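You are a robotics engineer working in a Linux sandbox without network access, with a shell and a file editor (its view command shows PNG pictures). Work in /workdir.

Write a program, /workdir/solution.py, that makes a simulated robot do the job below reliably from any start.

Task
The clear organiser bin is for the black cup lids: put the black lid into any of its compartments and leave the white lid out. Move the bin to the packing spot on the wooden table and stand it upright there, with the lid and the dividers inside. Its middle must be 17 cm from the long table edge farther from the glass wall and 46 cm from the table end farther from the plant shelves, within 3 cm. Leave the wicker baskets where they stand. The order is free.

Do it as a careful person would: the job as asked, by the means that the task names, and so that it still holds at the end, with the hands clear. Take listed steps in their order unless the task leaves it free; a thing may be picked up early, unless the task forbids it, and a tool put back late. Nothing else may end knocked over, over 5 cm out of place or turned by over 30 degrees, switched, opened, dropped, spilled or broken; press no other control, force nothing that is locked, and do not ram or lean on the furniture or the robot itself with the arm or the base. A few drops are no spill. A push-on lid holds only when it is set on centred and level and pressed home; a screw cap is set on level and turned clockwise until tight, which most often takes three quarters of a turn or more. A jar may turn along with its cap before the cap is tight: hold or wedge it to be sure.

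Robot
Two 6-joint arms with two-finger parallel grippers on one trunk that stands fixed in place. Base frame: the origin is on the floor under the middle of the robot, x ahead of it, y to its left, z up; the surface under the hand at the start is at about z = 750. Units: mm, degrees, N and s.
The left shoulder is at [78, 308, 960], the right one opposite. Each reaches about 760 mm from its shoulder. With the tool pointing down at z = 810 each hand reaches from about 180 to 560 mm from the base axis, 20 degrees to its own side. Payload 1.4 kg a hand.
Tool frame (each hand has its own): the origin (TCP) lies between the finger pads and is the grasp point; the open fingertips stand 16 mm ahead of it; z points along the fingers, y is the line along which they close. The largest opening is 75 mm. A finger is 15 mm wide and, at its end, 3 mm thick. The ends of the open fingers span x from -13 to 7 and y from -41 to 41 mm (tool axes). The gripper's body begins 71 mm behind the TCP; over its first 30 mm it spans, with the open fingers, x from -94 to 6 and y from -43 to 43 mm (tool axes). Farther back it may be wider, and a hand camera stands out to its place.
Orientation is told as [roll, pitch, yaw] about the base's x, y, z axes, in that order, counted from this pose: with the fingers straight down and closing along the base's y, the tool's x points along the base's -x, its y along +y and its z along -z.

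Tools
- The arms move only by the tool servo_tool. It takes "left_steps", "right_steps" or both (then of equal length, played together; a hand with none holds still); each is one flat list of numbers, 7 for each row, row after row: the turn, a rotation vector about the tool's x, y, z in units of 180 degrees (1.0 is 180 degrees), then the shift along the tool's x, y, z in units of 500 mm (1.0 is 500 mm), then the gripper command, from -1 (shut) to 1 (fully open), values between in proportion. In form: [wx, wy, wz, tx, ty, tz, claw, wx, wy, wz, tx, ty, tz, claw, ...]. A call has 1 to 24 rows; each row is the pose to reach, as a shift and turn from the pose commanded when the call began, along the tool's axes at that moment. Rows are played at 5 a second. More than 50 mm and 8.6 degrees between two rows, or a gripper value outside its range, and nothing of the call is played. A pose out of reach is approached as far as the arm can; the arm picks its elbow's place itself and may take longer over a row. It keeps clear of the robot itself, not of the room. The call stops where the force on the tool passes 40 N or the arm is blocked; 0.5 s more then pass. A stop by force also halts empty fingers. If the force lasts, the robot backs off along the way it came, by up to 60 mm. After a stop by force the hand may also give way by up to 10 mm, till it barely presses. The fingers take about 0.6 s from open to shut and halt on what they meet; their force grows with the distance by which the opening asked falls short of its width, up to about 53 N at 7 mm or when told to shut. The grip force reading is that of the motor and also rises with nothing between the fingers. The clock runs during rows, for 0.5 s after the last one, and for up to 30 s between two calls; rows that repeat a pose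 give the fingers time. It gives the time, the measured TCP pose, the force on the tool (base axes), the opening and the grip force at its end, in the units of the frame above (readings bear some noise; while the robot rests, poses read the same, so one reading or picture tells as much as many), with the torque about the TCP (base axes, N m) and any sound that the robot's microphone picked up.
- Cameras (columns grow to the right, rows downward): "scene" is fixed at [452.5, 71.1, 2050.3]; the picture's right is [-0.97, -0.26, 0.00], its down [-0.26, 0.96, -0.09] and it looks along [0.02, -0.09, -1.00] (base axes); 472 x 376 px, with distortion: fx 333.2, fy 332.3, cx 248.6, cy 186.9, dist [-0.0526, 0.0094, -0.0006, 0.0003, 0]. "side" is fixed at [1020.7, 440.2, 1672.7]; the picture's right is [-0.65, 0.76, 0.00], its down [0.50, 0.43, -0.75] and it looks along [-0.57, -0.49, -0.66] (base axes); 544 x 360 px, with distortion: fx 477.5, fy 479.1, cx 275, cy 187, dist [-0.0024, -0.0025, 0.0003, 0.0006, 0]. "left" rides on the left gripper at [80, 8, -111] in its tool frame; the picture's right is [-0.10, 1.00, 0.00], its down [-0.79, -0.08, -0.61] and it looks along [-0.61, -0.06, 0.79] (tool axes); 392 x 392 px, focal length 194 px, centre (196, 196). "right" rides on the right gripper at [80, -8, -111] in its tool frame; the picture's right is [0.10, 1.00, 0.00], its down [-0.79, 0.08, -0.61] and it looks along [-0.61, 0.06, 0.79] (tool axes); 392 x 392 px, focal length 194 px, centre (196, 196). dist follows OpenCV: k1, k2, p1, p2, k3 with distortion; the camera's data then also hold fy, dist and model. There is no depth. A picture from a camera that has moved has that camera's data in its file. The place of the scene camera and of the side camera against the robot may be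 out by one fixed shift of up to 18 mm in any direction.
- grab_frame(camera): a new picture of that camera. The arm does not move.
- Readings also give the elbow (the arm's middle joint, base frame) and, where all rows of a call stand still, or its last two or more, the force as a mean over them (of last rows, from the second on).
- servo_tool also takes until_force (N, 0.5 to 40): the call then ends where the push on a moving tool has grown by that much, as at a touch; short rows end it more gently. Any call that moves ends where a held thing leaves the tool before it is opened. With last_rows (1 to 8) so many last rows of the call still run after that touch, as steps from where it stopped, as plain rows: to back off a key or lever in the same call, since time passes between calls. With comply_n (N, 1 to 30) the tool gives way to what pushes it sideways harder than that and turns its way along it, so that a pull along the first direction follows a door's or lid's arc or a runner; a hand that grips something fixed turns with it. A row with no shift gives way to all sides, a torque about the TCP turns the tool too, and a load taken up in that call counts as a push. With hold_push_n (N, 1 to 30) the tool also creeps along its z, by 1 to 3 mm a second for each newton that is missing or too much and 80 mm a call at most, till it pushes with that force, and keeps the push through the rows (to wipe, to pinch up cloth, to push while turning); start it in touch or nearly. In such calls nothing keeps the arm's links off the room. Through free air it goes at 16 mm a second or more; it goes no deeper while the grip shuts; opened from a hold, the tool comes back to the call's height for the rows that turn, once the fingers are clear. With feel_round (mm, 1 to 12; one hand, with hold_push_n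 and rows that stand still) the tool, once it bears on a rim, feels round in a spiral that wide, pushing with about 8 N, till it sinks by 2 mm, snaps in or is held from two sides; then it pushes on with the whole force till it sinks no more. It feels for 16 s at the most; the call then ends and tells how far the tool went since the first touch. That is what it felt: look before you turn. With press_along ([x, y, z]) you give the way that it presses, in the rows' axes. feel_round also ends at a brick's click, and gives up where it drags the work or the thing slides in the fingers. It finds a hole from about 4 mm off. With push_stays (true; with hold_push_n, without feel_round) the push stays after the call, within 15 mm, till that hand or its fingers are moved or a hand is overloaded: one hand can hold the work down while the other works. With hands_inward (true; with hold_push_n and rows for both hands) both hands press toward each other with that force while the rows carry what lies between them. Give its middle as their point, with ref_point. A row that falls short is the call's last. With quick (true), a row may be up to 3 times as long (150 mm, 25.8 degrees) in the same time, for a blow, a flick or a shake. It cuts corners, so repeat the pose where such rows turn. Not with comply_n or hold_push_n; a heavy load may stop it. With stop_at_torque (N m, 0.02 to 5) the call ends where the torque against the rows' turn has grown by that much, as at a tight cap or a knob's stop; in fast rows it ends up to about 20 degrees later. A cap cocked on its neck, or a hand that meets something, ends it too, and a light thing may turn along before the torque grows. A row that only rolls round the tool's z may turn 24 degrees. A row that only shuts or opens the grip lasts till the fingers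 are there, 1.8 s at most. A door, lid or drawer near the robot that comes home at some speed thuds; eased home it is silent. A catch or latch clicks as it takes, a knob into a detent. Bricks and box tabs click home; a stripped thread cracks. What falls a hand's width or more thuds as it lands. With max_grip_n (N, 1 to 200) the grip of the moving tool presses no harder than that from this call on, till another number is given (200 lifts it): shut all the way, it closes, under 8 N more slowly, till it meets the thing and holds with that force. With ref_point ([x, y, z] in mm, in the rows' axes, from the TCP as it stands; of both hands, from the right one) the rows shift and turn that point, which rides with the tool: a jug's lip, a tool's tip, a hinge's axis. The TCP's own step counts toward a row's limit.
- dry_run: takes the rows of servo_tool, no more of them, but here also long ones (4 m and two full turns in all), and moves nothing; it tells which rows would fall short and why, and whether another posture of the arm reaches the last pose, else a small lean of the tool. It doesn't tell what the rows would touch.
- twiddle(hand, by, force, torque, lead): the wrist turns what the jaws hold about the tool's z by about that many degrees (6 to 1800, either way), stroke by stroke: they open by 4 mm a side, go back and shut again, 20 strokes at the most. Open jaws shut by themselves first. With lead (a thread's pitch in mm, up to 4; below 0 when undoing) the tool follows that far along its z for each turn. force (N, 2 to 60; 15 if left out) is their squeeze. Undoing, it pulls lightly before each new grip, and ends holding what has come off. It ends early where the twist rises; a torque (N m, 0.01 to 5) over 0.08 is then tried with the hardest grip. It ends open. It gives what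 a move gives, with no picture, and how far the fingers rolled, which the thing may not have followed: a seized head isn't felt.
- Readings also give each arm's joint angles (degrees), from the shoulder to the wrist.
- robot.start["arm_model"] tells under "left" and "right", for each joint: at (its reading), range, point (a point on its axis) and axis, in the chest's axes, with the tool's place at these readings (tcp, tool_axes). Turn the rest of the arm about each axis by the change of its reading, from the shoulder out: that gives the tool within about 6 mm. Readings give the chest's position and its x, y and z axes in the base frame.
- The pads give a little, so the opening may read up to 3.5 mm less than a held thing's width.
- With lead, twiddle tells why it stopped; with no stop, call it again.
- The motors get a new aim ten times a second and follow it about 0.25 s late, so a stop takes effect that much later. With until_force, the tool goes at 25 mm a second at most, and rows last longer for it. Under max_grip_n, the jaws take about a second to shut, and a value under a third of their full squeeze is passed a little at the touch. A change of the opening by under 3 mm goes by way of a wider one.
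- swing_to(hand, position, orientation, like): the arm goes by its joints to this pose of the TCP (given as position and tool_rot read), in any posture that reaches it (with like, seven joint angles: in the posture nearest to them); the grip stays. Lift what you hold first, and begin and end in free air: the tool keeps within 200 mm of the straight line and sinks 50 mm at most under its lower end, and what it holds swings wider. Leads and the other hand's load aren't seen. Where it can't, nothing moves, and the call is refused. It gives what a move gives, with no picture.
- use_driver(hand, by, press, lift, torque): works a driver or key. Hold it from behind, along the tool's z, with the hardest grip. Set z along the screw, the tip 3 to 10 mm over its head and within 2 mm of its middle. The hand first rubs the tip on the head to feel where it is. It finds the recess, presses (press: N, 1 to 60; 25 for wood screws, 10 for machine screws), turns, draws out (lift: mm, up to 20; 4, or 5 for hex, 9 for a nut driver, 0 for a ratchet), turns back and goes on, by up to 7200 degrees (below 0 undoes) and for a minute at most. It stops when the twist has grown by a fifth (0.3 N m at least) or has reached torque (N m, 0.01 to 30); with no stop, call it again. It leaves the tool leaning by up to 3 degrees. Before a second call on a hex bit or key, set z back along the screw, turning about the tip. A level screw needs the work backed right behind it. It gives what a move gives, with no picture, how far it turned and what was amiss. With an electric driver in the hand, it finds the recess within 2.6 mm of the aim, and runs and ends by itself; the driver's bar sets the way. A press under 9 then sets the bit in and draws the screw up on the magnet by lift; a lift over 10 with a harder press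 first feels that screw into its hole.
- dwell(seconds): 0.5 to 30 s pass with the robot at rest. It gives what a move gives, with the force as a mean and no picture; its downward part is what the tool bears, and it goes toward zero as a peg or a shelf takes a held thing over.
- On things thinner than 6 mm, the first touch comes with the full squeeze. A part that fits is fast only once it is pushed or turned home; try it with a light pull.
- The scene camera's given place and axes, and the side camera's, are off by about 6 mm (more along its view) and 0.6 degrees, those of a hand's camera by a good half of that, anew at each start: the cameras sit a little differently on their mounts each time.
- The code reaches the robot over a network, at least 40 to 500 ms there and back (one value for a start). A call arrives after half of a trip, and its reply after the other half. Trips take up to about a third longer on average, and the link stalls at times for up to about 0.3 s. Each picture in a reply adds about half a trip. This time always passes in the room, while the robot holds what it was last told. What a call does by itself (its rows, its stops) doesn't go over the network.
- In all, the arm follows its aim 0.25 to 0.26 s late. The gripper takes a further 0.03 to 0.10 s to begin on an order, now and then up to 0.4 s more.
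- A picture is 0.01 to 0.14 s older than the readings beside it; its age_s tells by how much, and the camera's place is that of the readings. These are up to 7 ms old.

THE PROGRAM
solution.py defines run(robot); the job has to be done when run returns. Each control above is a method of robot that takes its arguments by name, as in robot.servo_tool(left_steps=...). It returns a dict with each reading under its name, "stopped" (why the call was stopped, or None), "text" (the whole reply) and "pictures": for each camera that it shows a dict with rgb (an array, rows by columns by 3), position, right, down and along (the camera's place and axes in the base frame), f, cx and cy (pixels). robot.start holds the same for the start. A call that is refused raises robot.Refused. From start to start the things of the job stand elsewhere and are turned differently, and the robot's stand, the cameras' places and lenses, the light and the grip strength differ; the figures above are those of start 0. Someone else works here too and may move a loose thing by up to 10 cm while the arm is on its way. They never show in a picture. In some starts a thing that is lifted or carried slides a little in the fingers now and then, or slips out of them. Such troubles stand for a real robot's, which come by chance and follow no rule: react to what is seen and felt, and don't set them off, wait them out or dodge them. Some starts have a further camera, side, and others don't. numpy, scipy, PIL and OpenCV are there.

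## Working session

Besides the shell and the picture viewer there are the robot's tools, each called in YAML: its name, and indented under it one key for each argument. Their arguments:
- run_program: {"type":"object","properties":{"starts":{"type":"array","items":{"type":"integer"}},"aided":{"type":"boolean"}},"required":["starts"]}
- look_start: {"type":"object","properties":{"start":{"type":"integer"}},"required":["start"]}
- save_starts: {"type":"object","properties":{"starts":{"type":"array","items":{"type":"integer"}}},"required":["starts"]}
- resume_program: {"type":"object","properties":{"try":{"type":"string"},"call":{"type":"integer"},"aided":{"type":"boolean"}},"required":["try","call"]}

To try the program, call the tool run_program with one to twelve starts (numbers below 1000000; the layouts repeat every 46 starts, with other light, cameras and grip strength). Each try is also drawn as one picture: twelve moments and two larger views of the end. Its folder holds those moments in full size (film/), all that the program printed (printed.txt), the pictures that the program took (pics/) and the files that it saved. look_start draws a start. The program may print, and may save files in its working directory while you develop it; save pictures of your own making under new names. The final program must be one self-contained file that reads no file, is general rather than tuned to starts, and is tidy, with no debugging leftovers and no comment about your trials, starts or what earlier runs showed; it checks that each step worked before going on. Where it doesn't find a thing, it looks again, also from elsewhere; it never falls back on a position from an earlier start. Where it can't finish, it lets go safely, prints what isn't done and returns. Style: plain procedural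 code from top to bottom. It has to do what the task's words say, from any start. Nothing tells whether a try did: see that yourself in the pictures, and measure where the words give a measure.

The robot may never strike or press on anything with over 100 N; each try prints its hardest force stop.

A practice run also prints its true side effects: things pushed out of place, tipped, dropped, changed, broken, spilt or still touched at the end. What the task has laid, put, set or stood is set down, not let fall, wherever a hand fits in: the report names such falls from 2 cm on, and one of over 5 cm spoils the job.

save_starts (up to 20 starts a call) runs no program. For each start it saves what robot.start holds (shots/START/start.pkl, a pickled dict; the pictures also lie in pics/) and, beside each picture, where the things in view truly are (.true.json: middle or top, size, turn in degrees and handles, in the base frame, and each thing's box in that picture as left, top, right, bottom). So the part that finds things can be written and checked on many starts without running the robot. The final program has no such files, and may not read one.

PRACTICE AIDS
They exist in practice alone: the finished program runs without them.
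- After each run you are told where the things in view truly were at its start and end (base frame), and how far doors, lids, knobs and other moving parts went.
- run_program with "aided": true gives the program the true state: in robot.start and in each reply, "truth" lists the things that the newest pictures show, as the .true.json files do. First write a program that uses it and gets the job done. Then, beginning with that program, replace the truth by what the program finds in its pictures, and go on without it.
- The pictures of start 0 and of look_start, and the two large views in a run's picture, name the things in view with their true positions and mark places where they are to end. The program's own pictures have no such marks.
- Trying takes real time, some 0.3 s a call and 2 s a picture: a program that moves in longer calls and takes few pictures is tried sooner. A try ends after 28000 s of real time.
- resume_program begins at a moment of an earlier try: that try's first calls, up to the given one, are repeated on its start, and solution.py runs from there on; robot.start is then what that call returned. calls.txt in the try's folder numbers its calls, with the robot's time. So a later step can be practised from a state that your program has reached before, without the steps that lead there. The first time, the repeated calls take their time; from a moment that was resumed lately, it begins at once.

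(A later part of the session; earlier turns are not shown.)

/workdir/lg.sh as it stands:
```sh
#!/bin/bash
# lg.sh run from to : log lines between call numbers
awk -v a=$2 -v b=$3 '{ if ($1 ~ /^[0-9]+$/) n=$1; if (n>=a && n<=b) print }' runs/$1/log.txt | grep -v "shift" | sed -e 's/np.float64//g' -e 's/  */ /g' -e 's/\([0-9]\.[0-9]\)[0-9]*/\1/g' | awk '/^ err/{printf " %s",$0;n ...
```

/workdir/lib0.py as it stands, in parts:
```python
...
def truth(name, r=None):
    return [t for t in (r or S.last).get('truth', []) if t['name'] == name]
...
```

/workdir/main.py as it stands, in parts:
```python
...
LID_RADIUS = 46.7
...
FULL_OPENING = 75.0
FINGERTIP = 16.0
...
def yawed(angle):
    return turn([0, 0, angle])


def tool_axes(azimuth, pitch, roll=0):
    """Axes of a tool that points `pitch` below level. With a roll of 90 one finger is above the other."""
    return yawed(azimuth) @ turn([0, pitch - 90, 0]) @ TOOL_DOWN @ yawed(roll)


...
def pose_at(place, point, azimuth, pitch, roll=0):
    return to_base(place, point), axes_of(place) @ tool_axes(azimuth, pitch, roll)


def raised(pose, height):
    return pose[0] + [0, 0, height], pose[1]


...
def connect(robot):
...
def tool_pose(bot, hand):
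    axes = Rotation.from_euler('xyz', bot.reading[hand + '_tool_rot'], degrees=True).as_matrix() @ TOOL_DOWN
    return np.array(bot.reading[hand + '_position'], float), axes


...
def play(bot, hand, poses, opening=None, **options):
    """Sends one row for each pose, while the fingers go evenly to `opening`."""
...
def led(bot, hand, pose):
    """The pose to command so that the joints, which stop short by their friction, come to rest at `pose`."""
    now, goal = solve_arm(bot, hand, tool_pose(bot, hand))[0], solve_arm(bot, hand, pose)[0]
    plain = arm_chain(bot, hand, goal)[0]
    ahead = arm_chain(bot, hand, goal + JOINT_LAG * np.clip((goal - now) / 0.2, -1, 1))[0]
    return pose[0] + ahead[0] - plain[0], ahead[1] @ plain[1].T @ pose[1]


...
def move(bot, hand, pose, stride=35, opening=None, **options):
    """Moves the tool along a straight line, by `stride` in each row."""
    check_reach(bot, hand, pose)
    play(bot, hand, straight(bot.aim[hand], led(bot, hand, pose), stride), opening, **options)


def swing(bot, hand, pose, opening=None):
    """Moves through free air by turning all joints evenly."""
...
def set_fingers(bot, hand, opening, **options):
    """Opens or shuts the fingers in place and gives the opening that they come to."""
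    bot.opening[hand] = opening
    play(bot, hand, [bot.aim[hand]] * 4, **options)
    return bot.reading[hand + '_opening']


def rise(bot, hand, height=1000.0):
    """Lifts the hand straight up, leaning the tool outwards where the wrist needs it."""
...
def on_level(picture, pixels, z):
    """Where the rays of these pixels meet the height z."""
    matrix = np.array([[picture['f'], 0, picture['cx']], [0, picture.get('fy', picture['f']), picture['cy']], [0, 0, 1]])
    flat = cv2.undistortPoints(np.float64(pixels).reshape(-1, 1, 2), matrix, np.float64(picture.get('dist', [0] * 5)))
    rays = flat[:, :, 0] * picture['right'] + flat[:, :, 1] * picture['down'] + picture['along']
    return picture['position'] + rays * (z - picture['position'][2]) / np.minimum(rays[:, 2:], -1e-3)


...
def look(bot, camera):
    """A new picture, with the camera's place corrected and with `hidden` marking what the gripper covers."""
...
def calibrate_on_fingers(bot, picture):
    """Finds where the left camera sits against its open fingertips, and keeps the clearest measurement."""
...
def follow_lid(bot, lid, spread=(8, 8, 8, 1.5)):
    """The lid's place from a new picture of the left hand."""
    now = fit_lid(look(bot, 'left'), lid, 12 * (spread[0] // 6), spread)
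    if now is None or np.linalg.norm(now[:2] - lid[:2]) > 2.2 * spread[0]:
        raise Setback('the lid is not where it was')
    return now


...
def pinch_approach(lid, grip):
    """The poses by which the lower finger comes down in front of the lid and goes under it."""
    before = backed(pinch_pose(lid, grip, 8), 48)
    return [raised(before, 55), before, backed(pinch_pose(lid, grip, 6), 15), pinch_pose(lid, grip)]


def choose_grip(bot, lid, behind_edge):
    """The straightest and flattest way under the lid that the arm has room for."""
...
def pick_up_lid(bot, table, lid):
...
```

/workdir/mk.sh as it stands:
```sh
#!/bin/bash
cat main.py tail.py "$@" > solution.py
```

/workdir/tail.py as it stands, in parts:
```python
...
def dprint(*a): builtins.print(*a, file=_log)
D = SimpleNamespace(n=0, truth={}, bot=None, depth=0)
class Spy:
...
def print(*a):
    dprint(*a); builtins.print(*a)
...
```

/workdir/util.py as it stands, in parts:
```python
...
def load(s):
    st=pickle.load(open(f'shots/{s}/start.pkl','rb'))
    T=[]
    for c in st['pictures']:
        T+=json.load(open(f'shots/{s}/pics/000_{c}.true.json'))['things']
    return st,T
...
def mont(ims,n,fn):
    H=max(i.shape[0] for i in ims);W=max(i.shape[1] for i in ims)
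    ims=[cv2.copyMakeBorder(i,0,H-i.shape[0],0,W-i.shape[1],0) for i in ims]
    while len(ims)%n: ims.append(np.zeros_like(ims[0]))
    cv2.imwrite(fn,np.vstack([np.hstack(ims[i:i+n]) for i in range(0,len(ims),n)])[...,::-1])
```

```bash
cd /workdir; n=$(grep -n "choose_grip" runs/024_start4/log.txt | head -1 | awk '{print $2}'); ./lg.sh 024_start4 $n $((n+22)) | cut -c1-230; n=$(grep -n "choose_grip" runs/024_start13/log.txt | head -1 | awk '{print $2}'); ./lg.sh 024_start13 $n 120 | cut -c1-200
```

```text
 53 choose_grip namespace(azimuth=0, pitch=20, inset=(25.0))
 54 90s swing left 7 p [486.9, 278.1, 925.8] F [5.4, 0.2, -2.2] open 74.9 0.1 q [ 15 10 147 -43 106 -84]   err [ 1.6 2.4 -3. ] [-0.1 0.8 0.2]
 55 fit_lid [571.4 274.4 821.1 1.2 4.9 2.2]
 56 93s move left 4 p [501.6, 270.4, 866.9] F [-1.6, 0.1, 1.6] open 74.9 0.0 q [ 16 26 144 -54 107 -84]   err [-1.3 0.7 -1.3] [ 0.2 0. -0. ]
 57 fit_lid [574.9 272.4 823.7 1.6 4.9 2.2]
 58 96s move left 5 p [535.0, 268.4, 861.9] F [-3.6, -0.2, -0.3] open 74.9 0.0 q [ 14 31 136 -52 105 -84]   err [-1.5 -0.5 2.9] [-0.5 -0.5 -0. ]
 59 fit_lid [574.6 273.1 826.2 1.5 4.4 2.2]
 60 98s move left 4 p [547.8, 270.6, 854.5] F [-3.0, 0.4, 2.7] open 74.9 0.0 q [ 13 34 133 -52 105 -85]   err [-1.9 0.3 -1.4] [-0.1 0.3 -0. ]
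 61 fit_lid [574.4 272.8 827.4 1.7 4.4 2.2]
 62 102s pinch_lid left 10 p [550.9, 269.5, 867.0] F [-0.9, -0.1, -2.0] open 28.2 0.1 q [ 14 32 132 -48 105 -85] 
 63 104s set_fingers left 4 p [551.8, 269.5, 868.4] F [0.1, 0.6, -1.0] open 17.8 31.6 q [ 14 32 132 -49 105 -85] 
 64 106s move left 5 p [551.2, 269.5, 915.3] F [-0.4, -0.4, -6.2] open 17.6 31.1 q [ 14 22 131 -37 105 -85]   err [-0.6 0. -3.1] [0.1 0.3 0. ]
 66 108s move left 5 p [551.7, 269.8, 1017.2] F [-0.1, 0.3, -2.5] open 17.8 29.3 q [ 13 8 121 -13 105 -85]   err [ 0.5 0.3 -2.8] [ 0. -0.1 -0.1]
 TRUE black [572.0, 267.0, 1024.0] yaw -90.0 tilt 21 [998.0, 1050.0]
 67 lid_in_hand namespace(sag=(0.0), offset=-4, depth=(9.0), width=17.8)
 68 choose_compartment (124, -10)
 69 111s swing left 11 p [538.4, 196.0, 1014.7] F [3.5, -2.1, 1.7] open 0.0 7.7 q [ 23 9 113 0 107 -78] stopped in row 5 (left hand): the held thing left the tool; the commanded pose is now the measured one 
Setback: the left hand stopped: stopped in row 5 (left hand): the held thing left the tool; the commanded pose is now the measured one
 70 117s swing left 24 p [155.2, 594.7, 1019.6] F [-0.9, -5.7, -4.3] open 71.9 0.0 q [-71 3 92 68 91 -4] 
 71 119s swing left 1 p [135.3, 589.9, 1021.4] F [0.2, -3.1, -2.3] open 74.8 0.1 q [-76 2 92 70 90 -1]   err [-0.9 -0.2 1.4] [ 0.3 -0.1 -0.5]
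 72 swing_to left [-0.3 -0.2 1.6]
 TRUE black [217.0, 151.0, 36.0] yaw 140.0 tilt 39 [-8.0, 81.0]
 73 fit_bin [ 412.2 -154.2 749.9 0. 0. -0.7]
 73 find_lid None
 75 129s swing left 19 p [212.5, 102.1, 1096.9] F [-0.8, 3.2, -4.4] open 0.5 0.0 q [52 -9 86 82 89 0]   err [-0.6 -0.4 -3.1] [ 0. 0.5 -0.6]


 58 choose_grip namespace(azimuth=0, pitch=20, inset=(25.0))
 59 105s swing left 7 p [539.0, 275.5, 931.0] F [6.0, -0.3, -2.5] open 74.6 0.1 q [ 12 16 135 -37 101 -86]   err [ 2.7 0.3 -3.1] [-0.3 0.8 -0.1]
 60 fit_lid [614.3 275.3 833.4 1.1 5.6 -0.3]
 61 108s move left 3 p [545.9, 273.6, 882.1] F [-3.6, 0.7, 2.1] open 74.6 0.1 q [ 12 26 134 -44 101 -86]   err [-0.4 -0.3 0.6] [ 0.1 0.2 -0.1]
 62 fit_lid [620.9 273.7 830.5 2.2 4.9 -0.3]
 63 111s move left 5 p [583.1, 272.2, 866.5] F [-6.8, 0.6, 4.3] open 74.6 0.0 q [ 11 35 125 -45 101 -87]   err [0.6 0.6 0.6] [-0.3 -0.1 0.3]
 64 fit_lid [622.8 275.4 832.8 2.7 4.4 -0.3]
 65 113s move left 4 p [598.3, 273.1, 863.9] F [-4.4, 0.1, 1.5] open 74.6 0.0 q [ 11 38 121 -44 100 -88]   err [ 0.5 -0. 1.3] [-0.1 -0.2 -0. ]
 66 fit_lid [622.8 275. 834. 2.9 4.4 -0.3]
 67 118s pinch_lid left 10 p [598.1, 272.1, 872.9] F [-1.1, 1.0, -1.5] open 28.2 0.0 q [ 11 36 121 -42 101 -88] 
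 68 120s set_fingers left 4 p [599.5, 272.1, 875.3] F [-1.0, 0.2, -1.8] open 17.9 31.1 q [ 11 36 121 -42 101 -88] 
 69 122s move left 5 p [598.9, 273.3, 922.4] F [-1.8, -1.1, -4.7] open 17.8 29.9 q [ 11 28 119 -32 101 -88]   err [-0.6 1.2 -2.9] [0. 0.3 0.1]
 71 124s move left 4 p [597.0, 273.6, 1016.0] F [-0.7, -1.2, -4.8] open 16.7 31.0 q [ 11 16 111 -12 101 -88]   err [-1.9 0.3 -4. ] [0. 0.3 0. ]
 TRUE black [618.0, 271.0, 1013.0] yaw -90.0 tilt 28 [981.0, 1044.0]
 72 lid_in_hand namespace(sag=(6.7), offset=-2, depth=(10.7), width=16.7)
 73 choose_compartment (124, -10)
 74 128s swing left 11 p [400.5, -22.9, 1020.7] F [-1.8, 5.0, -2.0] open 16.7 31.4 q [ 56 24 76 50 117 -50]   err [1.8 2.3 0.9] [-0.5 0.3 -0.2]
 TRUE black [410.0, -42.0, 995.0] yaw -98.0 tilt 55 [946.0, 1044.0]
 75 fit_bin [ 448.3 -108.9 736. 4.5 3. -1.1]
 76 choose_compartment (124, -10)
 77 132s move left 3 p [400.7, 1.7, 974.5] F [4.0, -8.0, 1.9] open 16.7 31.1 q [ 55 24 86 45 116 -54]   err [ 2.2 1.2 -3.3] [0.5 0.2 0.1]
 TRUE black [410.0, -15.0, 946.0] yaw -99.0 tilt 59 [899.0, 992.0]
 78 fit_bin [ 448.2 -112.8 734.7 4.5 3.4 -0.8]
 78 lid_in_hand namespace(sag=(6.7), offset=0, depth=(10.7), width=16.7)
 79 134s move left 4 p [395.5, -1.2, 909.1] F [0.4, 0.0, 0.7] open 16.6 30.6 q [ 55 27 97 32 116 -53]   err [ 0.6 -0.8 1.9] [ 0.2 -0. -0. ]
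 TRUE black [406.0, -16.0, 880.0] yaw -98.0 tilt 59 [834.0, 927.0]
 80 fit_bin None
Setback: the bin is not where it was
 82 137s move left 5 p [396.6, -1.5, 994.8] F [-2.0, 3.8, -3.5] open 16.6 30.7 q [ 55 24 81 51 116 -53]   err [ 1.1 -0.3 -5.2] [ 0.4 0.3 -0.1]
 83 144s swing left 24 p [164.9, 588.4, 1015.6] F [-0.8, -0.9, -2.5] open 9.6 31.2 q [-69 4 92 70 92 -2] 
 84 145s swing left 1 p [140.8, 589.1, 1017.7] F [0.4, 0.0, -2.1] open 9.6 30.9 q [-74 3 92 70 90 0]   err [ 2. -0.1 -2.3] [-0.5 0.5 -0.3]
 85 swing_to left [ 0.4 0.3 -1.9]
 TRUE black [156.0, 617.0, 992.0] yaw 86.0 tilt 128 [935.0, 1050.0]
 TRUE clear organiser bin [453.0, -141.0, 838.0] yaw -90.0 tilt 0 [750.0, 926.0]
 86 fit_bin [ 466.4 -148.8 750. -0. 0. -0.2]
 87 lid_in_hand namespace(sag=(35.4), offset=-3, depth=(17.5), width=9.6)
 88 choose_compartment (124, -10)
 89 157s swing left 24 p [478.2, 81.3, 1018.4] F [-3.6, 4.1, -0.6] open 2.4 27.5 q [ 42 18 91 32 122 -51] 
 90 158s swing left 3 p [427.2, -22.8, 1026.1] F [-3.9, 6.6, -3.0] open 2.4 27.6 q [ 56 20 90 26 125 -58]   err [ 0.4 2.6 -0. ] [-0.2 0.4 -0.1]
 TRUE black [421.0, -46.0, 986.0] yaw -108.0 tilt 95 [929.0, 1043.0]
 91 fit_bin [ 453.5 -108. 732.5 4.5 2.1 -2.2]
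 92 choose_compartment (124, -10)
 93 162s move left 3 p [429.0, -1.9, 976.2] F [1.5, -4.4, 0.6] open 2.4 27.3 q [ 54 20 101 19 123 -62]   err [ 2.2 0.3 -2.6] [ 0.2 0.3 -0.1]
Setback: the lid is not in the fingers
 95 164s move left 2 p [430.1, -2.2, 998.0] F [-1.5, 2.2, -2.9] open 2.4 27.2 q [ 54 19 97 24 123 -63]   err [ 1.1 -0.3 -2. ] [ 0.1 -0. -0. ]
 96 170s swing left 24 p [209.7, 588.4, 1009.3] F [-0.8, -1.2, -1.9] open 66.8 0.0 q [-59 5 93 65 94 -7] 
 97 171s swing left 3 p [140.8, 591.8, 1018.2] F [-0.3, -3.4, -3.9] open 72.5 0.0 q [-74 3 92 70 90 0]   err [ 2. 2.6 -1.8] [-0.3 0.3 -0.1]
 98 swing_to left [ 0.3 2.6 -0.7]
 TRUE black [385.0, -10.0, 763.0] yaw -41.0 tilt 0 [754.0, 773.0]
 99 fit_bin [ 466.3 -148.8 750.1 -0. 0. -0.1]
 99 find_lid [399.3 -16.4 750. 0. 0. -0.3]
Done: the bin stands on its spot with the black lid in it.
```

```bash
cd /workdir && for r in runs/024_*; do echo "== $r $(grep choose_grip $r/log.txt | sed -e 's/np.float64//g' -e 's/  */ /g' | cut -c1-70 | tail -1)"; grep -A60 "pinch_lid left" $r/log.txt | grep -E " (set_fingers|move|swing) left" | head -9 | sed -e 's/.* open \([0-9.]*\) \([0-9.]*\) .*/\1(\2)/' | tr '\n' ' '; echo;  grep -E "lid_in_hand" $r/log.txt | sed -e 's/.*offset=\([-0-9]*\).*/\1/' | tr '\n' ' '; echo; done
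```

```text
== runs/024_start10  53 choose_grip namespace(azimuth=0, pitch=20, inset=(24.0))
17.7(26.1) 17.5(27.8) 17.5(27.2) 16.6(25.6) 16.6(25.8) 16.6(25.4) 16.4(25.6) 16.4(25.3) 16.4(26.6) 
-1 0 -1 -8 
== runs/024_start11  90 choose_grip namespace(azimuth=0, pitch=20, inset=(27.0))
18.1(26.5) 17.8(25.7) 17.8(25.5) 17.8(28.4) 17.7(28.0) 17.7(27.7) 17.7(28.0) 17.7(28.1) 17.7(28.2) 
-4 -3 -3 -11 
== runs/024_start13  58 choose_grip namespace(azimuth=0, pitch=20, inset=(25.0))
17.9(31.1) 17.8(29.9) 16.7(31.0) 16.7(31.4) 16.7(31.1) 16.6(30.6) 16.6(30.7) 9.6(31.2) 9.6(30.9) 
-2 0 -3 
== runs/024_start14  75 choose_grip namespace(azimuth=0, pitch=20, inset=(26.0))
18.2(28.9) 11.5(30.4) 11.5(30.0) 10.9(28.4) 10.9(27.8) 10.9(27.9) 10.9(27.4) 10.9(27.1) 10.9(28.0) 
-2 -3 -2 -3 
== runs/024_start15  68 choose_grip namespace(azimuth=0, pitch=20, inset=(20.0))
17.5(27.8) 17.4(27.3) 13.3(28.8) 13.3(28.1) 13.3(28.2) 13.3(28.4) 13.2(28.2) 13.2(28.8) 13.2(28.1) 
-6 -7 -8 -14 
== runs/024_start2  65 choose_grip namespace(azimuth=0, pitch=20, inset=(22.0))
17.6(27.0) 17.7(26.5) 15.9(27.0) 15.3(26.8) 15.3(26.3) 15.3(26.5) 15.3(26.4) 15.2(26.0) 15.2(25.8) 
-3 -4 -4 -13 
== runs/024_start20  58 choose_grip namespace(azimuth=0, pitch=20, inset=(25.0))
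18.0(30.1) 17.9(29.0) 17.5(29.0) 17.5(28.6) 17.5(29.4) 17.5(28.8) 17.5(28.5) 17.5(28.5) 17.5(28.4) 
0 0 0 -17 
== runs/024_start21  68 choose_grip namespace(azimuth=0, pitch=20, inset=(22.0))
17.7(26.2) 17.5(28.5) 17.5(27.8) 17.5(27.4) 17.5(27.4) 17.5(27.6) 17.5(27.4) 17.5(27.4) 17.5(27.4) 
-2 -2 -2 -11 
== runs/024_start4  53 choose_grip namespace(azimuth=0, pitch=20, inset=(25.0))
17.8(31.6) 17.6(31.1) 17.8(29.3) 0.0(7.7) 71.9(0.0) 74.8(0.1) 0.5(0.0) 0.5(0.1) 0.5(0.1) 
-4 
== runs/024_start5  79 choose_grip namespace(azimuth=0, pitch=20, inset=(25.0))
18.0(29.5) 17.6(28.2) 17.6(27.4) 16.7(30.1) 16.7(30.4) 16.6(29.7) 16.6(30.0) 16.6(29.7) 16.6(29.4) 
3 2 2 -4 
== runs/024_start7  58 choose_grip namespace(azimuth=0, pitch=20, inset=(25.0))
18.1(26.9) 18.0(25.7) 18.0(25.9) 17.9(27.3) 17.9(27.5) 17.9(27.2) 17.9(27.3) 17.9(27.1) 17.9(26.6) 
0 0 0 -4 
== runs/024_start8  53 choose_grip namespace(azimuth=0, pitch=20, inset=(22.0))
17.6(29.8) 17.4(29.0) 17.4(28.7) 17.4(28.3) 17.3(28.5) 17.4(28.2) 17.4(27.6) 11.7(26.5) 11.2(30.5) 
1 1 1 -2 -2 -8 
```

```bash
cd /workdir && python - <<'E'
import pickle,glob,cv2,re,numpy as np
from util import *
ims=[]
for r in ['024_start4','024_start7','024_start2','024_start15','024_start14','024_start8','024_start13']:
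    ns=[int(m.group(1)) for m in re.finditer(r'\n +(\d+) lid_in_hand',open(f'runs/{r}/log.txt').read())]
    if r.endswith('13'): ns=[72,87,91]
    elif r.endswith('8'): ns=[ns[0],ns[3]]
    else: ns=ns[:1]
    for n in ns:
        g=pickle.load(open(f'runs/{r}/g{n:03d}_left.pkl','rb')); im=g['pic']['rgb'][40:290,110:290]
        im=cv2.resize(np.uint8(255*(im/255.)**0.55),None,fx=2,fy=2,interpolation=cv2.INTER_CUBIC)
        cv2.putText(im,f"{r[4:]} {n} open {g['reading']['left_opening']}",(5,18),0,0.6,(255,255,0),2); ims.append(im)
mont(ims,5,'v/a.png')
E
```

```text
(no output)
```

View /workdir/v/a.png

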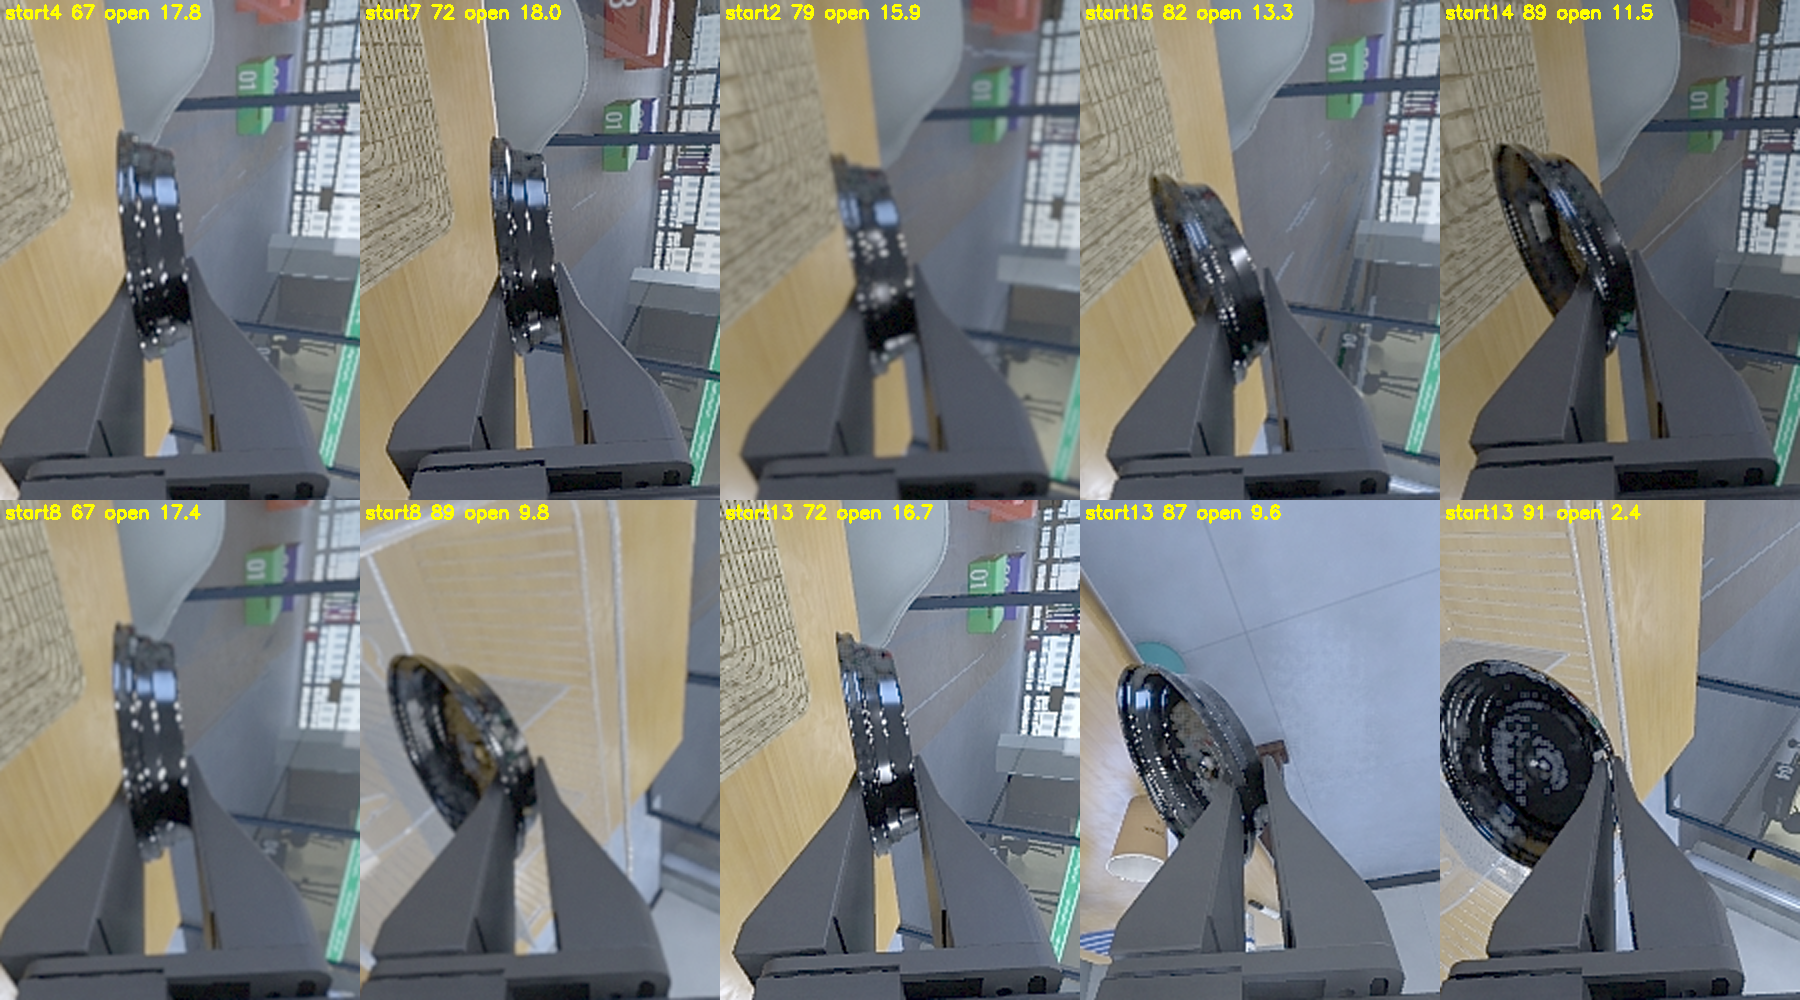

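```bash
cd /workdir && cat > x3.py <<'E'

def pinch_pose(lid, grip, below=5.0, tipped=0.0, opening=FULL_OPENING, deeper=0.0):
    pitch = max(grip.pitch, tipped + 2)
    axes, heading, up = tool_axes(grip.azimuth, pitch, 90), yawed(grip.azimuth)[:, 0], np.array([0, 0, 1.0])
    depth, angle = LID_RADIUS - grip.inset * heading[0], np.radians(tipped)
    rim = np.array([-grip.inset, 0, 0]) - depth * heading + 2 * LID_RADIUS * ((1 - np.cos(angle)) * heading + np.sin(angle) * up)
    length = depth / np.cos(np.radians(grip.pitch)) + deeper
    return pose_at(lid, rim - below * up + axes @ [-1, opening / 2, length - FINGERTIP], grip.azimuth, pitch, 90)

def pinch_lid(bot, lid, behind_edge):
    grip = choose_grip(bot, lid, behind_edge)
    swing(bot, 'left', pinch_approach(lid, grip)[0], FULL_OPENING)
    lid = follow_lid(bot, lid, (12, 12, 12, 2.5))
    for stage, stride in ((1, 20), (2, 8), (3, 4)):
        move(bot, 'left', pinch_approach(lid, grip)[stage], stride)
        lid = follow_lid(bot, lid)
    arc = [pinch_pose(lid, grip, 0, share * (grip.pitch - 2), FULL_OPENING - share * (FULL_OPENING - 28)) for share in np.arange(1, 11) / 10]
    play(bot, 'left', [led(bot, 'left', pose) for pose in arc], 28)
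    look(bot, 'left')
    if DEEPER:
        arc = [pinch_pose(lid, grip, 0, a, 28) for a in np.linspace(grip.pitch - 2, 54, 11)[1:]]
        play(bot, 'left', [led(bot, 'left', pose) for pose in arc]); look(bot, 'left')
        move(bot, 'left', pinch_pose(lid, grip, 0, 54, 28, DEEPER), 4); look(bot, 'left')
    set_fingers(bot, 'left', 0, max_grip_n=FORCE); look(bot, 'left')
    move(bot, 'left', raised(tool_pose(bot, 'left'), 40), 12); look(bot, 'left')
    return lid

def run(robot):
    bot = connect(Spy(robot)); calibrate_on_fingers(bot, robot.start['pictures']['left'])
    rise(bot, 'left'); t = D.truth['black']; yaw = t['yaw'] + 90
    table = np.r_[np.array(t['centre']) * [1, 1, 0] + [0, 0, 750] - yawed(yaw) @ [340, 880, 0], 0, 0, yaw]
    lid = None
    for k in range(4):
        t = D.truth['black']
        try:
            lid = pick_up_lid(bot, table, np.r_[t['centre'][:2], 853, 0, 0, yaw]); break
        except Setback as s: dprint('setback', s); rise(bot, 'left')
    if lid is None: return
    base = pose_at(lid, [20, 40, 125], 0, 54, 90); last = bot.reading['left_opening']; seq = [last]
    try:
        for k in range(14):
            move(bot, 'left', (base[0] + yawed(yaw) @ [0, 70 * (-1) ** k, 10 * (k % 3)], base[1]), 30)
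            o = bot.reading['left_opening']; seq.append(o)
            if abs(o - last) > 0.5: look(bot, 'left'); last = o
    except Setback as s: seq.append(-1)
    look(bot, 'left')
    print('SEQ', seq)
E
echo "DEEPER, FORCE = 20, 30" > xc.py; ./mk.sh x3.py xc.py; python - <<'E'
exec(open('/workdir/main.py').read())
print(tool_axes(0,30,90))
E
```

```text
[[-3.06161700e-17  5.00000000e-01  8.66025404e-01]
 [ 1.00000000e+00  6.12323400e-17  0.00000000e+00]
 [-5.30287619e-17  8.66025404e-01 -5.00000000e-01]]
```

run_program:
  starts: [2,4,5,8,9,10,12,13,14,15,32,7]
  aided: true

```text
start 2: the program ran to its end; ended at 68 s after 57 calls; force stops 0; side effects: black lid is still touched; picture: runs/025_start2/film.png
truly, at the start (base frame, mm): cup lid middle [570.0, 220.0, 863.0], turned -90.0 degrees; clear organiser bin middle [620.0, -140.0, 838.0], turned -90.0 degrees; wooden table top [670.0, 50.0, 750.0], turned -90.0 degrees; cup lid middle [469.0, 470.0, 759.0], turned -90.0 degrees; large basket lid middle [650.0, 300.0, 849.0], turned -90.0 degrees; short divider middle [618.0, -200.0, 818.0], turned 0.0 degrees; large lidded basket middle [650.0, 300.0, 797.0], turned -90.0 degrees; long divider middle [615.0, -140.0, 818.0], turned -90.0 degrees; short divider middle [618.0, -80.0, 818.0], turned 0.0 degrees
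truly, at the end (base frame, mm): cup lid middle [567.0, 190.0, 959.0], turned -86.0 degrees; clear organiser bin middle [620.0, -140.0, 838.0], turned -90.0 degrees; wooden table top [670.0, 50.0, 750.0], turned -90.0 degrees; large basket lid middle [650.0, 300.0, 849.0], turned -90.0 degrees; large lidded basket middle [650.0, 300.0, 797.0], turned -90.0 degrees; short divider middle [618.0, -200.0, 818.0], turned 0.0 degrees; long divider middle [615.0, -140.0, 818.0], turned -90.0 degrees; short divider middle [618.0, -80.0, 818.0], turned 0.0 degrees; cup lid middle [469.0, 470.0, 759.0], turned -90.0 degrees
SEQ [16.0, 13.8, 13.1, 13.1, 13.1, 13.1, 13.1, 13.1, 13.1, 13.1, 13.1, 13.1, 13.1, 13.1, 13.1]

start 4: the program ran to its end; ended at 49 s after 38 calls; force stops 0; side effects: none; picture: runs/025_start4/film.png
truly, at the start (base frame, mm): cup lid middle [570.0, 270.0, 863.0], turned -90.0 degrees; clear organiser bin middle [629.0, -243.0, 838.0], turned -90.0 degrees; wooden table top [670.0, 100.0, 750.0], turned -90.0 degrees; cup lid middle [420.0, 343.0, 759.0], turned -90.0 degrees; short divider middle [627.0, -303.0, 818.0], turned 0.0 degrees; long divider middle [624.0, -243.0, 818.0], turned -90.0 degrees; large basket lid middle [650.0, 350.0, 849.0], turned -90.0 degrees; short divider middle [627.0, -183.0, 818.0], turned 0.0 degrees; large lidded basket middle [650.0, 350.0, 797.0], turned -90.0 degrees
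truly, at the end (base frame, mm): cup lid middle [637.0, 325.0, 863.0], turned -92.0 degrees; clear organiser bin middle [629.0, -243.0, 838.0], turned -90.0 degrees; wooden table top [670.0, 100.0, 750.0], turned -90.0 degrees; large basket lid middle [650.0, 350.0, 849.0], turned -90.0 degrees; large lidded basket middle [650.0, 350.0, 797.0], turned -90.0 degrees; short divider middle [627.0, -303.0, 818.0], turned 0.0 degrees; long divider middle [624.0, -243.0, 818.0], turned -90.0 degrees; short divider middle [627.0, -183.0, 818.0], turned 0.0 degrees; cup lid middle [420.0, 343.0, 759.0], turned -90.0 degrees

start 5: the program ran to its end; ended at 29 s after 23 calls; force stops 1, the hardest at 40 N; side effects: none; picture: runs/025_start5/film.png
truly, at the start (base frame, mm): cup lid middle [620.0, 170.0, 863.0], turned -90.0 degrees; clear organiser bin middle [492.0, -169.0, 838.0], turned -90.0 degrees; wooden table top [720.0, 0.0, 750.0], turned -90.0 degrees; short divider middle [490.0, -229.0, 818.0], turned 0.0 degrees; cup lid middle [470.0, 383.0, 759.0], turned -90.0 degrees; long divider middle [487.0, -169.0, 818.0], turned -90.0 degrees; short divider middle [490.0, -109.0, 818.0], turned 0.0 degrees; large basket lid middle [700.0, 250.0, 849.0], turned -90.0 degrees; large lidded basket middle [700.0, 250.0, 797.0], turned -90.0 degrees
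truly, at the end (base frame, mm): cup lid middle [758.0, 194.0, 863.0], turned -93.0 degrees; clear organiser bin middle [492.0, -169.0, 838.0], turned -90.0 degrees; wooden table top [720.0, 0.0, 750.0], turned -90.0 degrees; short divider middle [490.0, -229.0, 818.0], turned 0.0 degrees; large basket lid middle [703.0, 250.0, 849.0], turned -90.0 degrees; long divider middle [487.0, -169.0, 818.0], turned -90.0 degrees; large lidded basket middle [700.0, 250.0, 797.0], turned -90.0 degrees; short divider middle [490.0, -109.0, 818.0], turned 0.0 degrees; cup lid middle [470.0, 383.0, 759.0], turned -90.0 degrees

start 8: the program ran to its end; ended at 75 s after 57 calls; force stops 0; side effects: black lid is still touched; picture: runs/025_start8/film.png
truly, at the start (base frame, mm): cup lid middle [620.0, 220.0, 863.0], turned -90.0 degrees; clear organiser bin middle [642.0, -361.0, 838.0], turned -90.0 degrees; wooden table top [720.0, 50.0, 750.0], turned -90.0 degrees; cup lid middle [470.0, 328.0, 759.0], turned -90.0 degrees; short divider middle [640.0, -301.0, 818.0], turned 0.0 degrees; long divider middle [637.0, -361.0, 818.0], turned -90.0 degrees; short divider middle [640.0, -421.0, 818.0], turned 0.0 degrees; large basket lid middle [700.0, 300.0, 849.0], turned -90.0 degrees; large lidded basket middle [700.0, 300.0, 797.0], turned -90.0 degrees
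truly, at the end (base frame, mm): cup lid middle [638.0, 183.0, 960.0], turned -82.0 degrees; clear organiser bin middle [642.0, -361.0, 838.0], turned -90.0 degrees; wooden table top [720.0, 50.0, 750.0], turned -90.0 degrees; large basket lid middle [700.0, 300.0, 849.0], turned -90.0 degrees; large lidded basket middle [700.0, 300.0, 797.0], turned -90.0 degrees; short divider middle [640.0, -301.0, 818.0], turned 0.0 degrees; long divider middle [637.0, -361.0, 818.0], turned -90.0 degrees; short divider middle [640.0, -421.0, 818.0], turned 0.0 degrees; cup lid middle [470.0, 328.0, 759.0], turned -90.0 degrees
SEQ [16.0, 15.9, 15.9, 15.6, 15.6, 15.4, 14.1, 14.1, 14.1, 14.0, 14.1, 14.0, 14.0, 14.0, 14.1]

start 9: the program ran to its end; ended at 71 s after 55 calls; force stops 0; side effects: black lid was dropped, not set down; cup lid was let fall 10 cm into its place; picture: runs/025_start9/film.png
truly, at the start (base frame, mm): cup lid middle [212.0, 594.0, 863.0], turned -45.0 degrees; clear organiser bin middle [587.0, 8.0, 838.0], turned -45.0 degrees; wooden table top [403.0, 544.0, 750.0], turned -45.0 degrees; short divider middle [544.0, 49.0, 818.0], turned 45.0 degrees; long divider middle [584.0, 4.0, 818.0], turned -45.0 degrees; short divider middle [629.0, -36.0, 818.0], turned 45.0 degrees; large basket lid middle [212.0, 707.0, 849.0], turned -45.0 degrees
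truly, at the end (base frame, mm): cup lid middle [243.0, 605.0, 863.0], turned -10.0 degrees; clear organiser bin middle [587.0, 8.0, 838.0], turned -45.0 degrees; wooden table top [403.0, 544.0, 750.0], turned -45.0 degrees; large basket lid middle [212.0, 707.0, 849.0], turned -45.0 degrees; large lidded basket middle [212.0, 707.0, 797.0], turned -45.0 degrees; cup lid middle [28.0, 566.0, 759.0], turned -45.0 degrees; short divider middle [629.0, -36.0, 818.0], turned 45.0 degrees; long divider middle [584.0, 4.0, 818.0], turned -45.0 degrees; short divider middle [544.0, 49.0, 818.0], turned 45.0 degrees
SEQ [16.1, 16.0, 16.0, 16.0, 16.0, 16.0, 15.7, 15.7, 15.7, 15.7, 15.7, 15.7, 14.9, -1]

start 10: the program ran to its end; ended at 92 s after 68 calls; force stops 0; side effects: black lid is still touched; picture: runs/025_start10/film.png
truly, at the start (base frame, mm): cup lid middle [620.0, 220.0, 863.0], turned -90.0 degrees; clear organiser bin middle [603.0, -89.0, 838.0], turned -90.0 degrees; wooden table top [720.0, 50.0, 750.0], turned -90.0 degrees; short divider middle [601.0, -149.0, 818.0], turned 0.0 degrees; long divider middle [598.0, -89.0, 818.0], turned -90.0 degrees; large basket lid middle [700.0, 300.0, 849.0], turned -90.0 degrees; large lidded basket middle [700.0, 300.0, 797.0], turned -90.0 degrees; short divider middle [601.0, -29.0, 818.0], turned 0.0 degrees; cup lid middle [470.0, 617.0, 759.0], turned -90.0 degrees
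truly, at the end (base frame, mm): cup lid middle [638.0, 210.0, 951.0], turned -85.0 degrees; clear organiser bin middle [603.0, -89.0, 838.0], turned -90.0 degrees; wooden table top [720.0, 50.0, 750.0], turned -90.0 degrees; large basket lid middle [700.0, 300.0, 849.0], turned -90.0 degrees; large lidded basket middle [700.0, 300.0, 797.0], turned -90.0 degrees; short divider middle [601.0, -149.0, 818.0], turned 0.0 degrees; short divider middle [601.0, -29.0, 818.0], turned 0.0 degrees; long divider middle [598.0, -89.0, 818.0], turned -90.0 degrees
SEQ [16.4, 13.5, 13.5, 13.5, 13.5, 13.5, 13.5, 13.5, 13.5, 13.5, 13.5, 13.5, 13.5, 13.5, 13.4]

start 12: the program ran to its end; ended at 57 s after 54 calls; force stops 0; side effects: black lid was dropped, not set down; cup lid was let fall 6 cm into its place; picture: runs/025_start12/film.png
truly, at the start (base frame, mm): cup lid middle [520.0, 220.0, 863.0], turned -90.0 degrees; clear organiser bin middle [595.0, -125.0, 838.0], turned -90.0 degrees; wooden table top [620.0, 50.0, 750.0], turned -90.0 degrees; large basket lid middle [600.0, 300.0, 849.0], turned -90.0 degrees; large lidded basket middle [600.0, 300.0, 797.0], turned -90.0 degrees; short divider middle [593.0, -185.0, 818.0], turned 0.0 degrees; long divider middle [590.0, -125.0, 818.0], turned -90.0 degrees; cup lid middle [370.0, 566.0, 759.0], turned -90.0 degrees; short divider middle [593.0, -65.0, 818.0], turned 0.0 degrees
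truly, at the end (base frame, mm): cup lid middle [569.0, 231.0, 863.0], turned -102.0 degrees; clear organiser bin middle [595.0, -125.0, 838.0], turned -90.0 degrees; wooden table top [620.0, 50.0, 750.0], turned -90.0 degrees; large basket lid middle [617.0, 301.0, 849.0], turned -88.0 degrees; large lidded basket middle [615.0, 300.0, 797.0], turned -88.0 degrees; short divider middle [593.0, -185.0, 818.0], turned 0.0 degrees; long divider middle [590.0, -125.0, 818.0], turned -90.0 degrees; short divider middle [593.0, -65.0, 818.0], turned 0.0 degrees
SEQ [0.0, -1]

start 13: the program ran to its end; ended at 87 s after 56 calls; force stops 0; side effects: black lid is still touched; picture: runs/025_start13/film.png
truly, at the start (base frame, mm): cup lid middle [620.0, 270.0, 863.0], turned -90.0 degrees; clear organiser bin middle [538.0, -100.0, 838.0], turned -90.0 degrees; short divider middle [536.0, -160.0, 818.0], turned 0.0 degrees; long divider middle [533.0, -100.0, 818.0], turned -90.0 degrees; cup lid middle [434.0, 520.0, 759.0], turned -90.0 degrees; short divider middle [536.0, -40.0, 818.0], turned 0.0 degrees; large basket lid middle [700.0, 350.0, 849.0], turned -90.0 degrees; large lidded basket middle [700.0, 350.0, 797.0], turned -90.0 degrees
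truly, at the end (base frame, mm): cup lid middle [645.0, 234.0, 961.0], turned -83.0 degrees; clear organiser bin middle [538.0, -100.0, 838.0], turned -90.0 degrees; large basket lid middle [699.0, 350.0, 849.0], turned -90.0 degrees; short divider middle [536.0, -160.0, 818.0], turned 0.0 degrees; large lidded basket middle [700.0, 350.0, 797.0], turned -90.0 degrees; long divider middle [533.0, -100.0, 818.0], turned -90.0 degrees; short divider middle [536.0, -40.0, 818.0], turned 0.0 degrees; cup lid middle [434.0, 520.0, 759.0], turned -90.0 degrees
SEQ [15.6, 15.2, 15.2, 15.2, 15.2, 15.1, 15.1, 15.1, 14.7, 14.2, 14.2, 14.2, 14.2, 14.2, 14.2]

start 14: the program ran to its end; ended at 49 s after 42 calls; force stops 0; side effects: cup lid was let fall 5 cm into its place; picture: runs/025_start14/film.png
truly, at the start (base frame, mm): cup lid middle [570.0, 170.0, 863.0], turned -90.0 degrees; clear organiser bin middle [608.0, -270.0, 838.0], turned -90.0 degrees; wooden table top [670.0, 0.0, 750.0], turned -90.0 degrees; long divider middle [603.0, -270.0, 818.0], turned -90.0 degrees; short divider middle [606.0, -330.0, 818.0], turned 0.0 degrees; short divider middle [606.0, -210.0, 818.0], turned 0.0 degrees; cup lid middle [420.0, 513.0, 759.0], turned -90.0 degrees; large basket lid middle [650.0, 250.0, 849.0], turned -90.0 degrees; large lidded basket middle [650.0, 250.0, 797.0], turned -90.0 degrees
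truly, at the end (base frame, mm): cup lid middle [640.0, 187.0, 863.0], turned -61.0 degrees; clear organiser bin middle [608.0, -270.0, 838.0], turned -90.0 degrees; wooden table top [670.0, 0.0, 750.0], turned -90.0 degrees; large basket lid middle [650.0, 250.0, 849.0], turned -90.0 degrees; large lidded basket middle [650.0, 250.0, 797.0], turned -90.0 degrees; long divider middle [603.0, -270.0, 818.0], turned -90.0 degrees; short divider middle [606.0, -330.0, 818.0], turned 0.0 degrees; short divider middle [606.0, -210.0, 818.0], turned 0.0 degrees; cup lid middle [420.0, 513.0, 759.0], turned -90.0 degrees
SEQ [18.4, -1]

start 15: the program ran to its end; ended at 91 s after 57 calls; force stops 0; side effects: black lid is still touched; picture: runs/025_start15/film.png
truly, at the start (base frame, mm): cup lid middle [620.0, 220.0, 863.0], turned -90.0 degrees; clear organiser bin middle [528.0, -375.0, 838.0], turned -90.0 degrees; wooden table top [720.0, 50.0, 750.0], turned -90.0 degrees; cup lid middle [470.0, 283.0, 759.0], turned -90.0 degrees; short divider middle [526.0, -315.0, 818.0], turned 0.0 degrees; long divider middle [523.0, -375.0, 818.0], turned -90.0 degrees; short divider middle [526.0, -435.0, 818.0], turned 0.0 degrees; large basket lid middle [700.0, 300.0, 849.0], turned -90.0 degrees; large lidded basket middle [700.0, 300.0, 797.0], turned -90.0 degrees
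truly, at the end (base frame, mm): cup lid middle [621.0, 178.0, 968.0], turned -84.0 degrees; clear organiser bin middle [528.0, -375.0, 838.0], turned -90.0 degrees; wooden table top [720.0, 50.0, 750.0], turned -90.0 degrees; short divider middle [526.0, -315.0, 818.0], turned 0.0 degrees; long divider middle [523.0, -375.0, 818.0], turned -90.0 degrees; short divider middle [526.0, -435.0, 818.0], turned 0.0 degrees; large basket lid middle [700.0, 300.0, 849.0], turned -90.0 degrees; large lidded basket middle [700.0, 300.0, 797.0], turned -90.0 degrees; cup lid middle [470.0, 283.0, 759.0], turned -90.0 degrees
SEQ [16.0, 15.9, 15.4, 15.4, 15.4, 15.4, 15.4, 15.4, 15.4, 14.5, 14.5, 14.5, 14.5, 14.1, 14.1]

start 32: the program ran to its end; ended at 68 s after 57 calls; force stops 0; side effects: black lid is still touched; picture: runs/025_start32/film.png
truly, at the start (base frame, mm): cup lid middle [247.0, 488.0, 863.0], turned -45.0 degrees; clear organiser bin middle [541.0, 122.0, 838.0], turned -45.0 degrees; wooden table top [438.0, 438.0, 750.0], turned -45.0 degrees; large basket lid middle [247.0, 601.0, 849.0], turned -45.0 degrees; large lidded basket middle [247.0, 601.0, 797.0], turned -45.0 degrees; cup lid middle [56.0, 467.0, 759.0], turned -45.0 degrees; short divider middle [582.0, 78.0, 818.0], turned 45.0 degrees; long divider middle [537.0, 119.0, 818.0], turned -45.0 degrees
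truly, at the end (base frame, mm): cup lid middle [282.0, 475.0, 966.0], turned -50.0 degrees; clear organiser bin middle [541.0, 122.0, 838.0], turned -45.0 degrees; wooden table top [438.0, 438.0, 750.0], turned -45.0 degrees; large basket lid middle [247.0, 601.0, 849.0], turned -45.0 degrees; large lidded basket middle [247.0, 601.0, 797.0], turned -45.0 degrees; cup lid middle [56.0, 467.0, 759.0], turned -45.0 degrees; short divider middle [497.0, 163.0, 818.0], turned 45.0 degrees; short divider middle [582.0, 78.0, 818.0], turned 45.0 degrees; long divider middle [537.0, 119.0, 818.0], turned -45.0 degrees
SEQ [15.9, 15.9, 15.7, 15.2, 15.2, 15.2, 15.1, 15.1, 15.1, 15.1, 15.1, 15.1, 15.1, 15.1, 15.1]

start 7: the program ran to its end; ended at 71 s after 55 calls; force stops 0; side effects: black lid is still touched; picture: runs/025_start7/film.png
truly, at the start (base frame, mm): cup lid middle [520.0, 220.0, 863.0], turned -90.0 degrees; clear organiser bin middle [550.0, -150.0, 838.0], turned -90.0 degrees; short divider middle [548.0, -210.0, 818.0], turned 0.0 degrees; large basket lid middle [600.0, 300.0, 849.0], turned -90.0 degrees; cup lid middle [330.0, 470.0, 759.0], turned -90.0 degrees; long divider middle [545.0, -150.0, 818.0], turned -90.0 degrees; large lidded basket middle [600.0, 300.0, 797.0], turned -90.0 degrees; short divider middle [548.0, -90.0, 818.0], turned 0.0 degrees
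truly, at the end (base frame, mm): cup lid middle [538.0, 197.0, 962.0], turned -86.0 degrees; clear organiser bin middle [550.0, -150.0, 838.0], turned -90.0 degrees; wooden table top [620.0, 50.0, 750.0], turned -90.0 degrees; large basket lid middle [600.0, 300.0, 849.0], turned -90.0 degrees; short divider middle [548.0, -210.0, 818.0], turned 0.0 degrees; long divider middle [545.0, -150.0, 818.0], turned -90.0 degrees; large lidded basket middle [600.0, 300.0, 797.0], turned -90.0 degrees; short divider middle [548.0, -90.0, 818.0], turned 0.0 degrees; cup lid middle [330.0, 470.0, 759.0], turned -90.0 degrees
SEQ [15.2, 15.2, 15.2, 15.2, 15.2, 15.2, 15.2, 15.2, 15.2, 15.2, 15.2, 15.2, 15.2, 15.2, 15.2]
```

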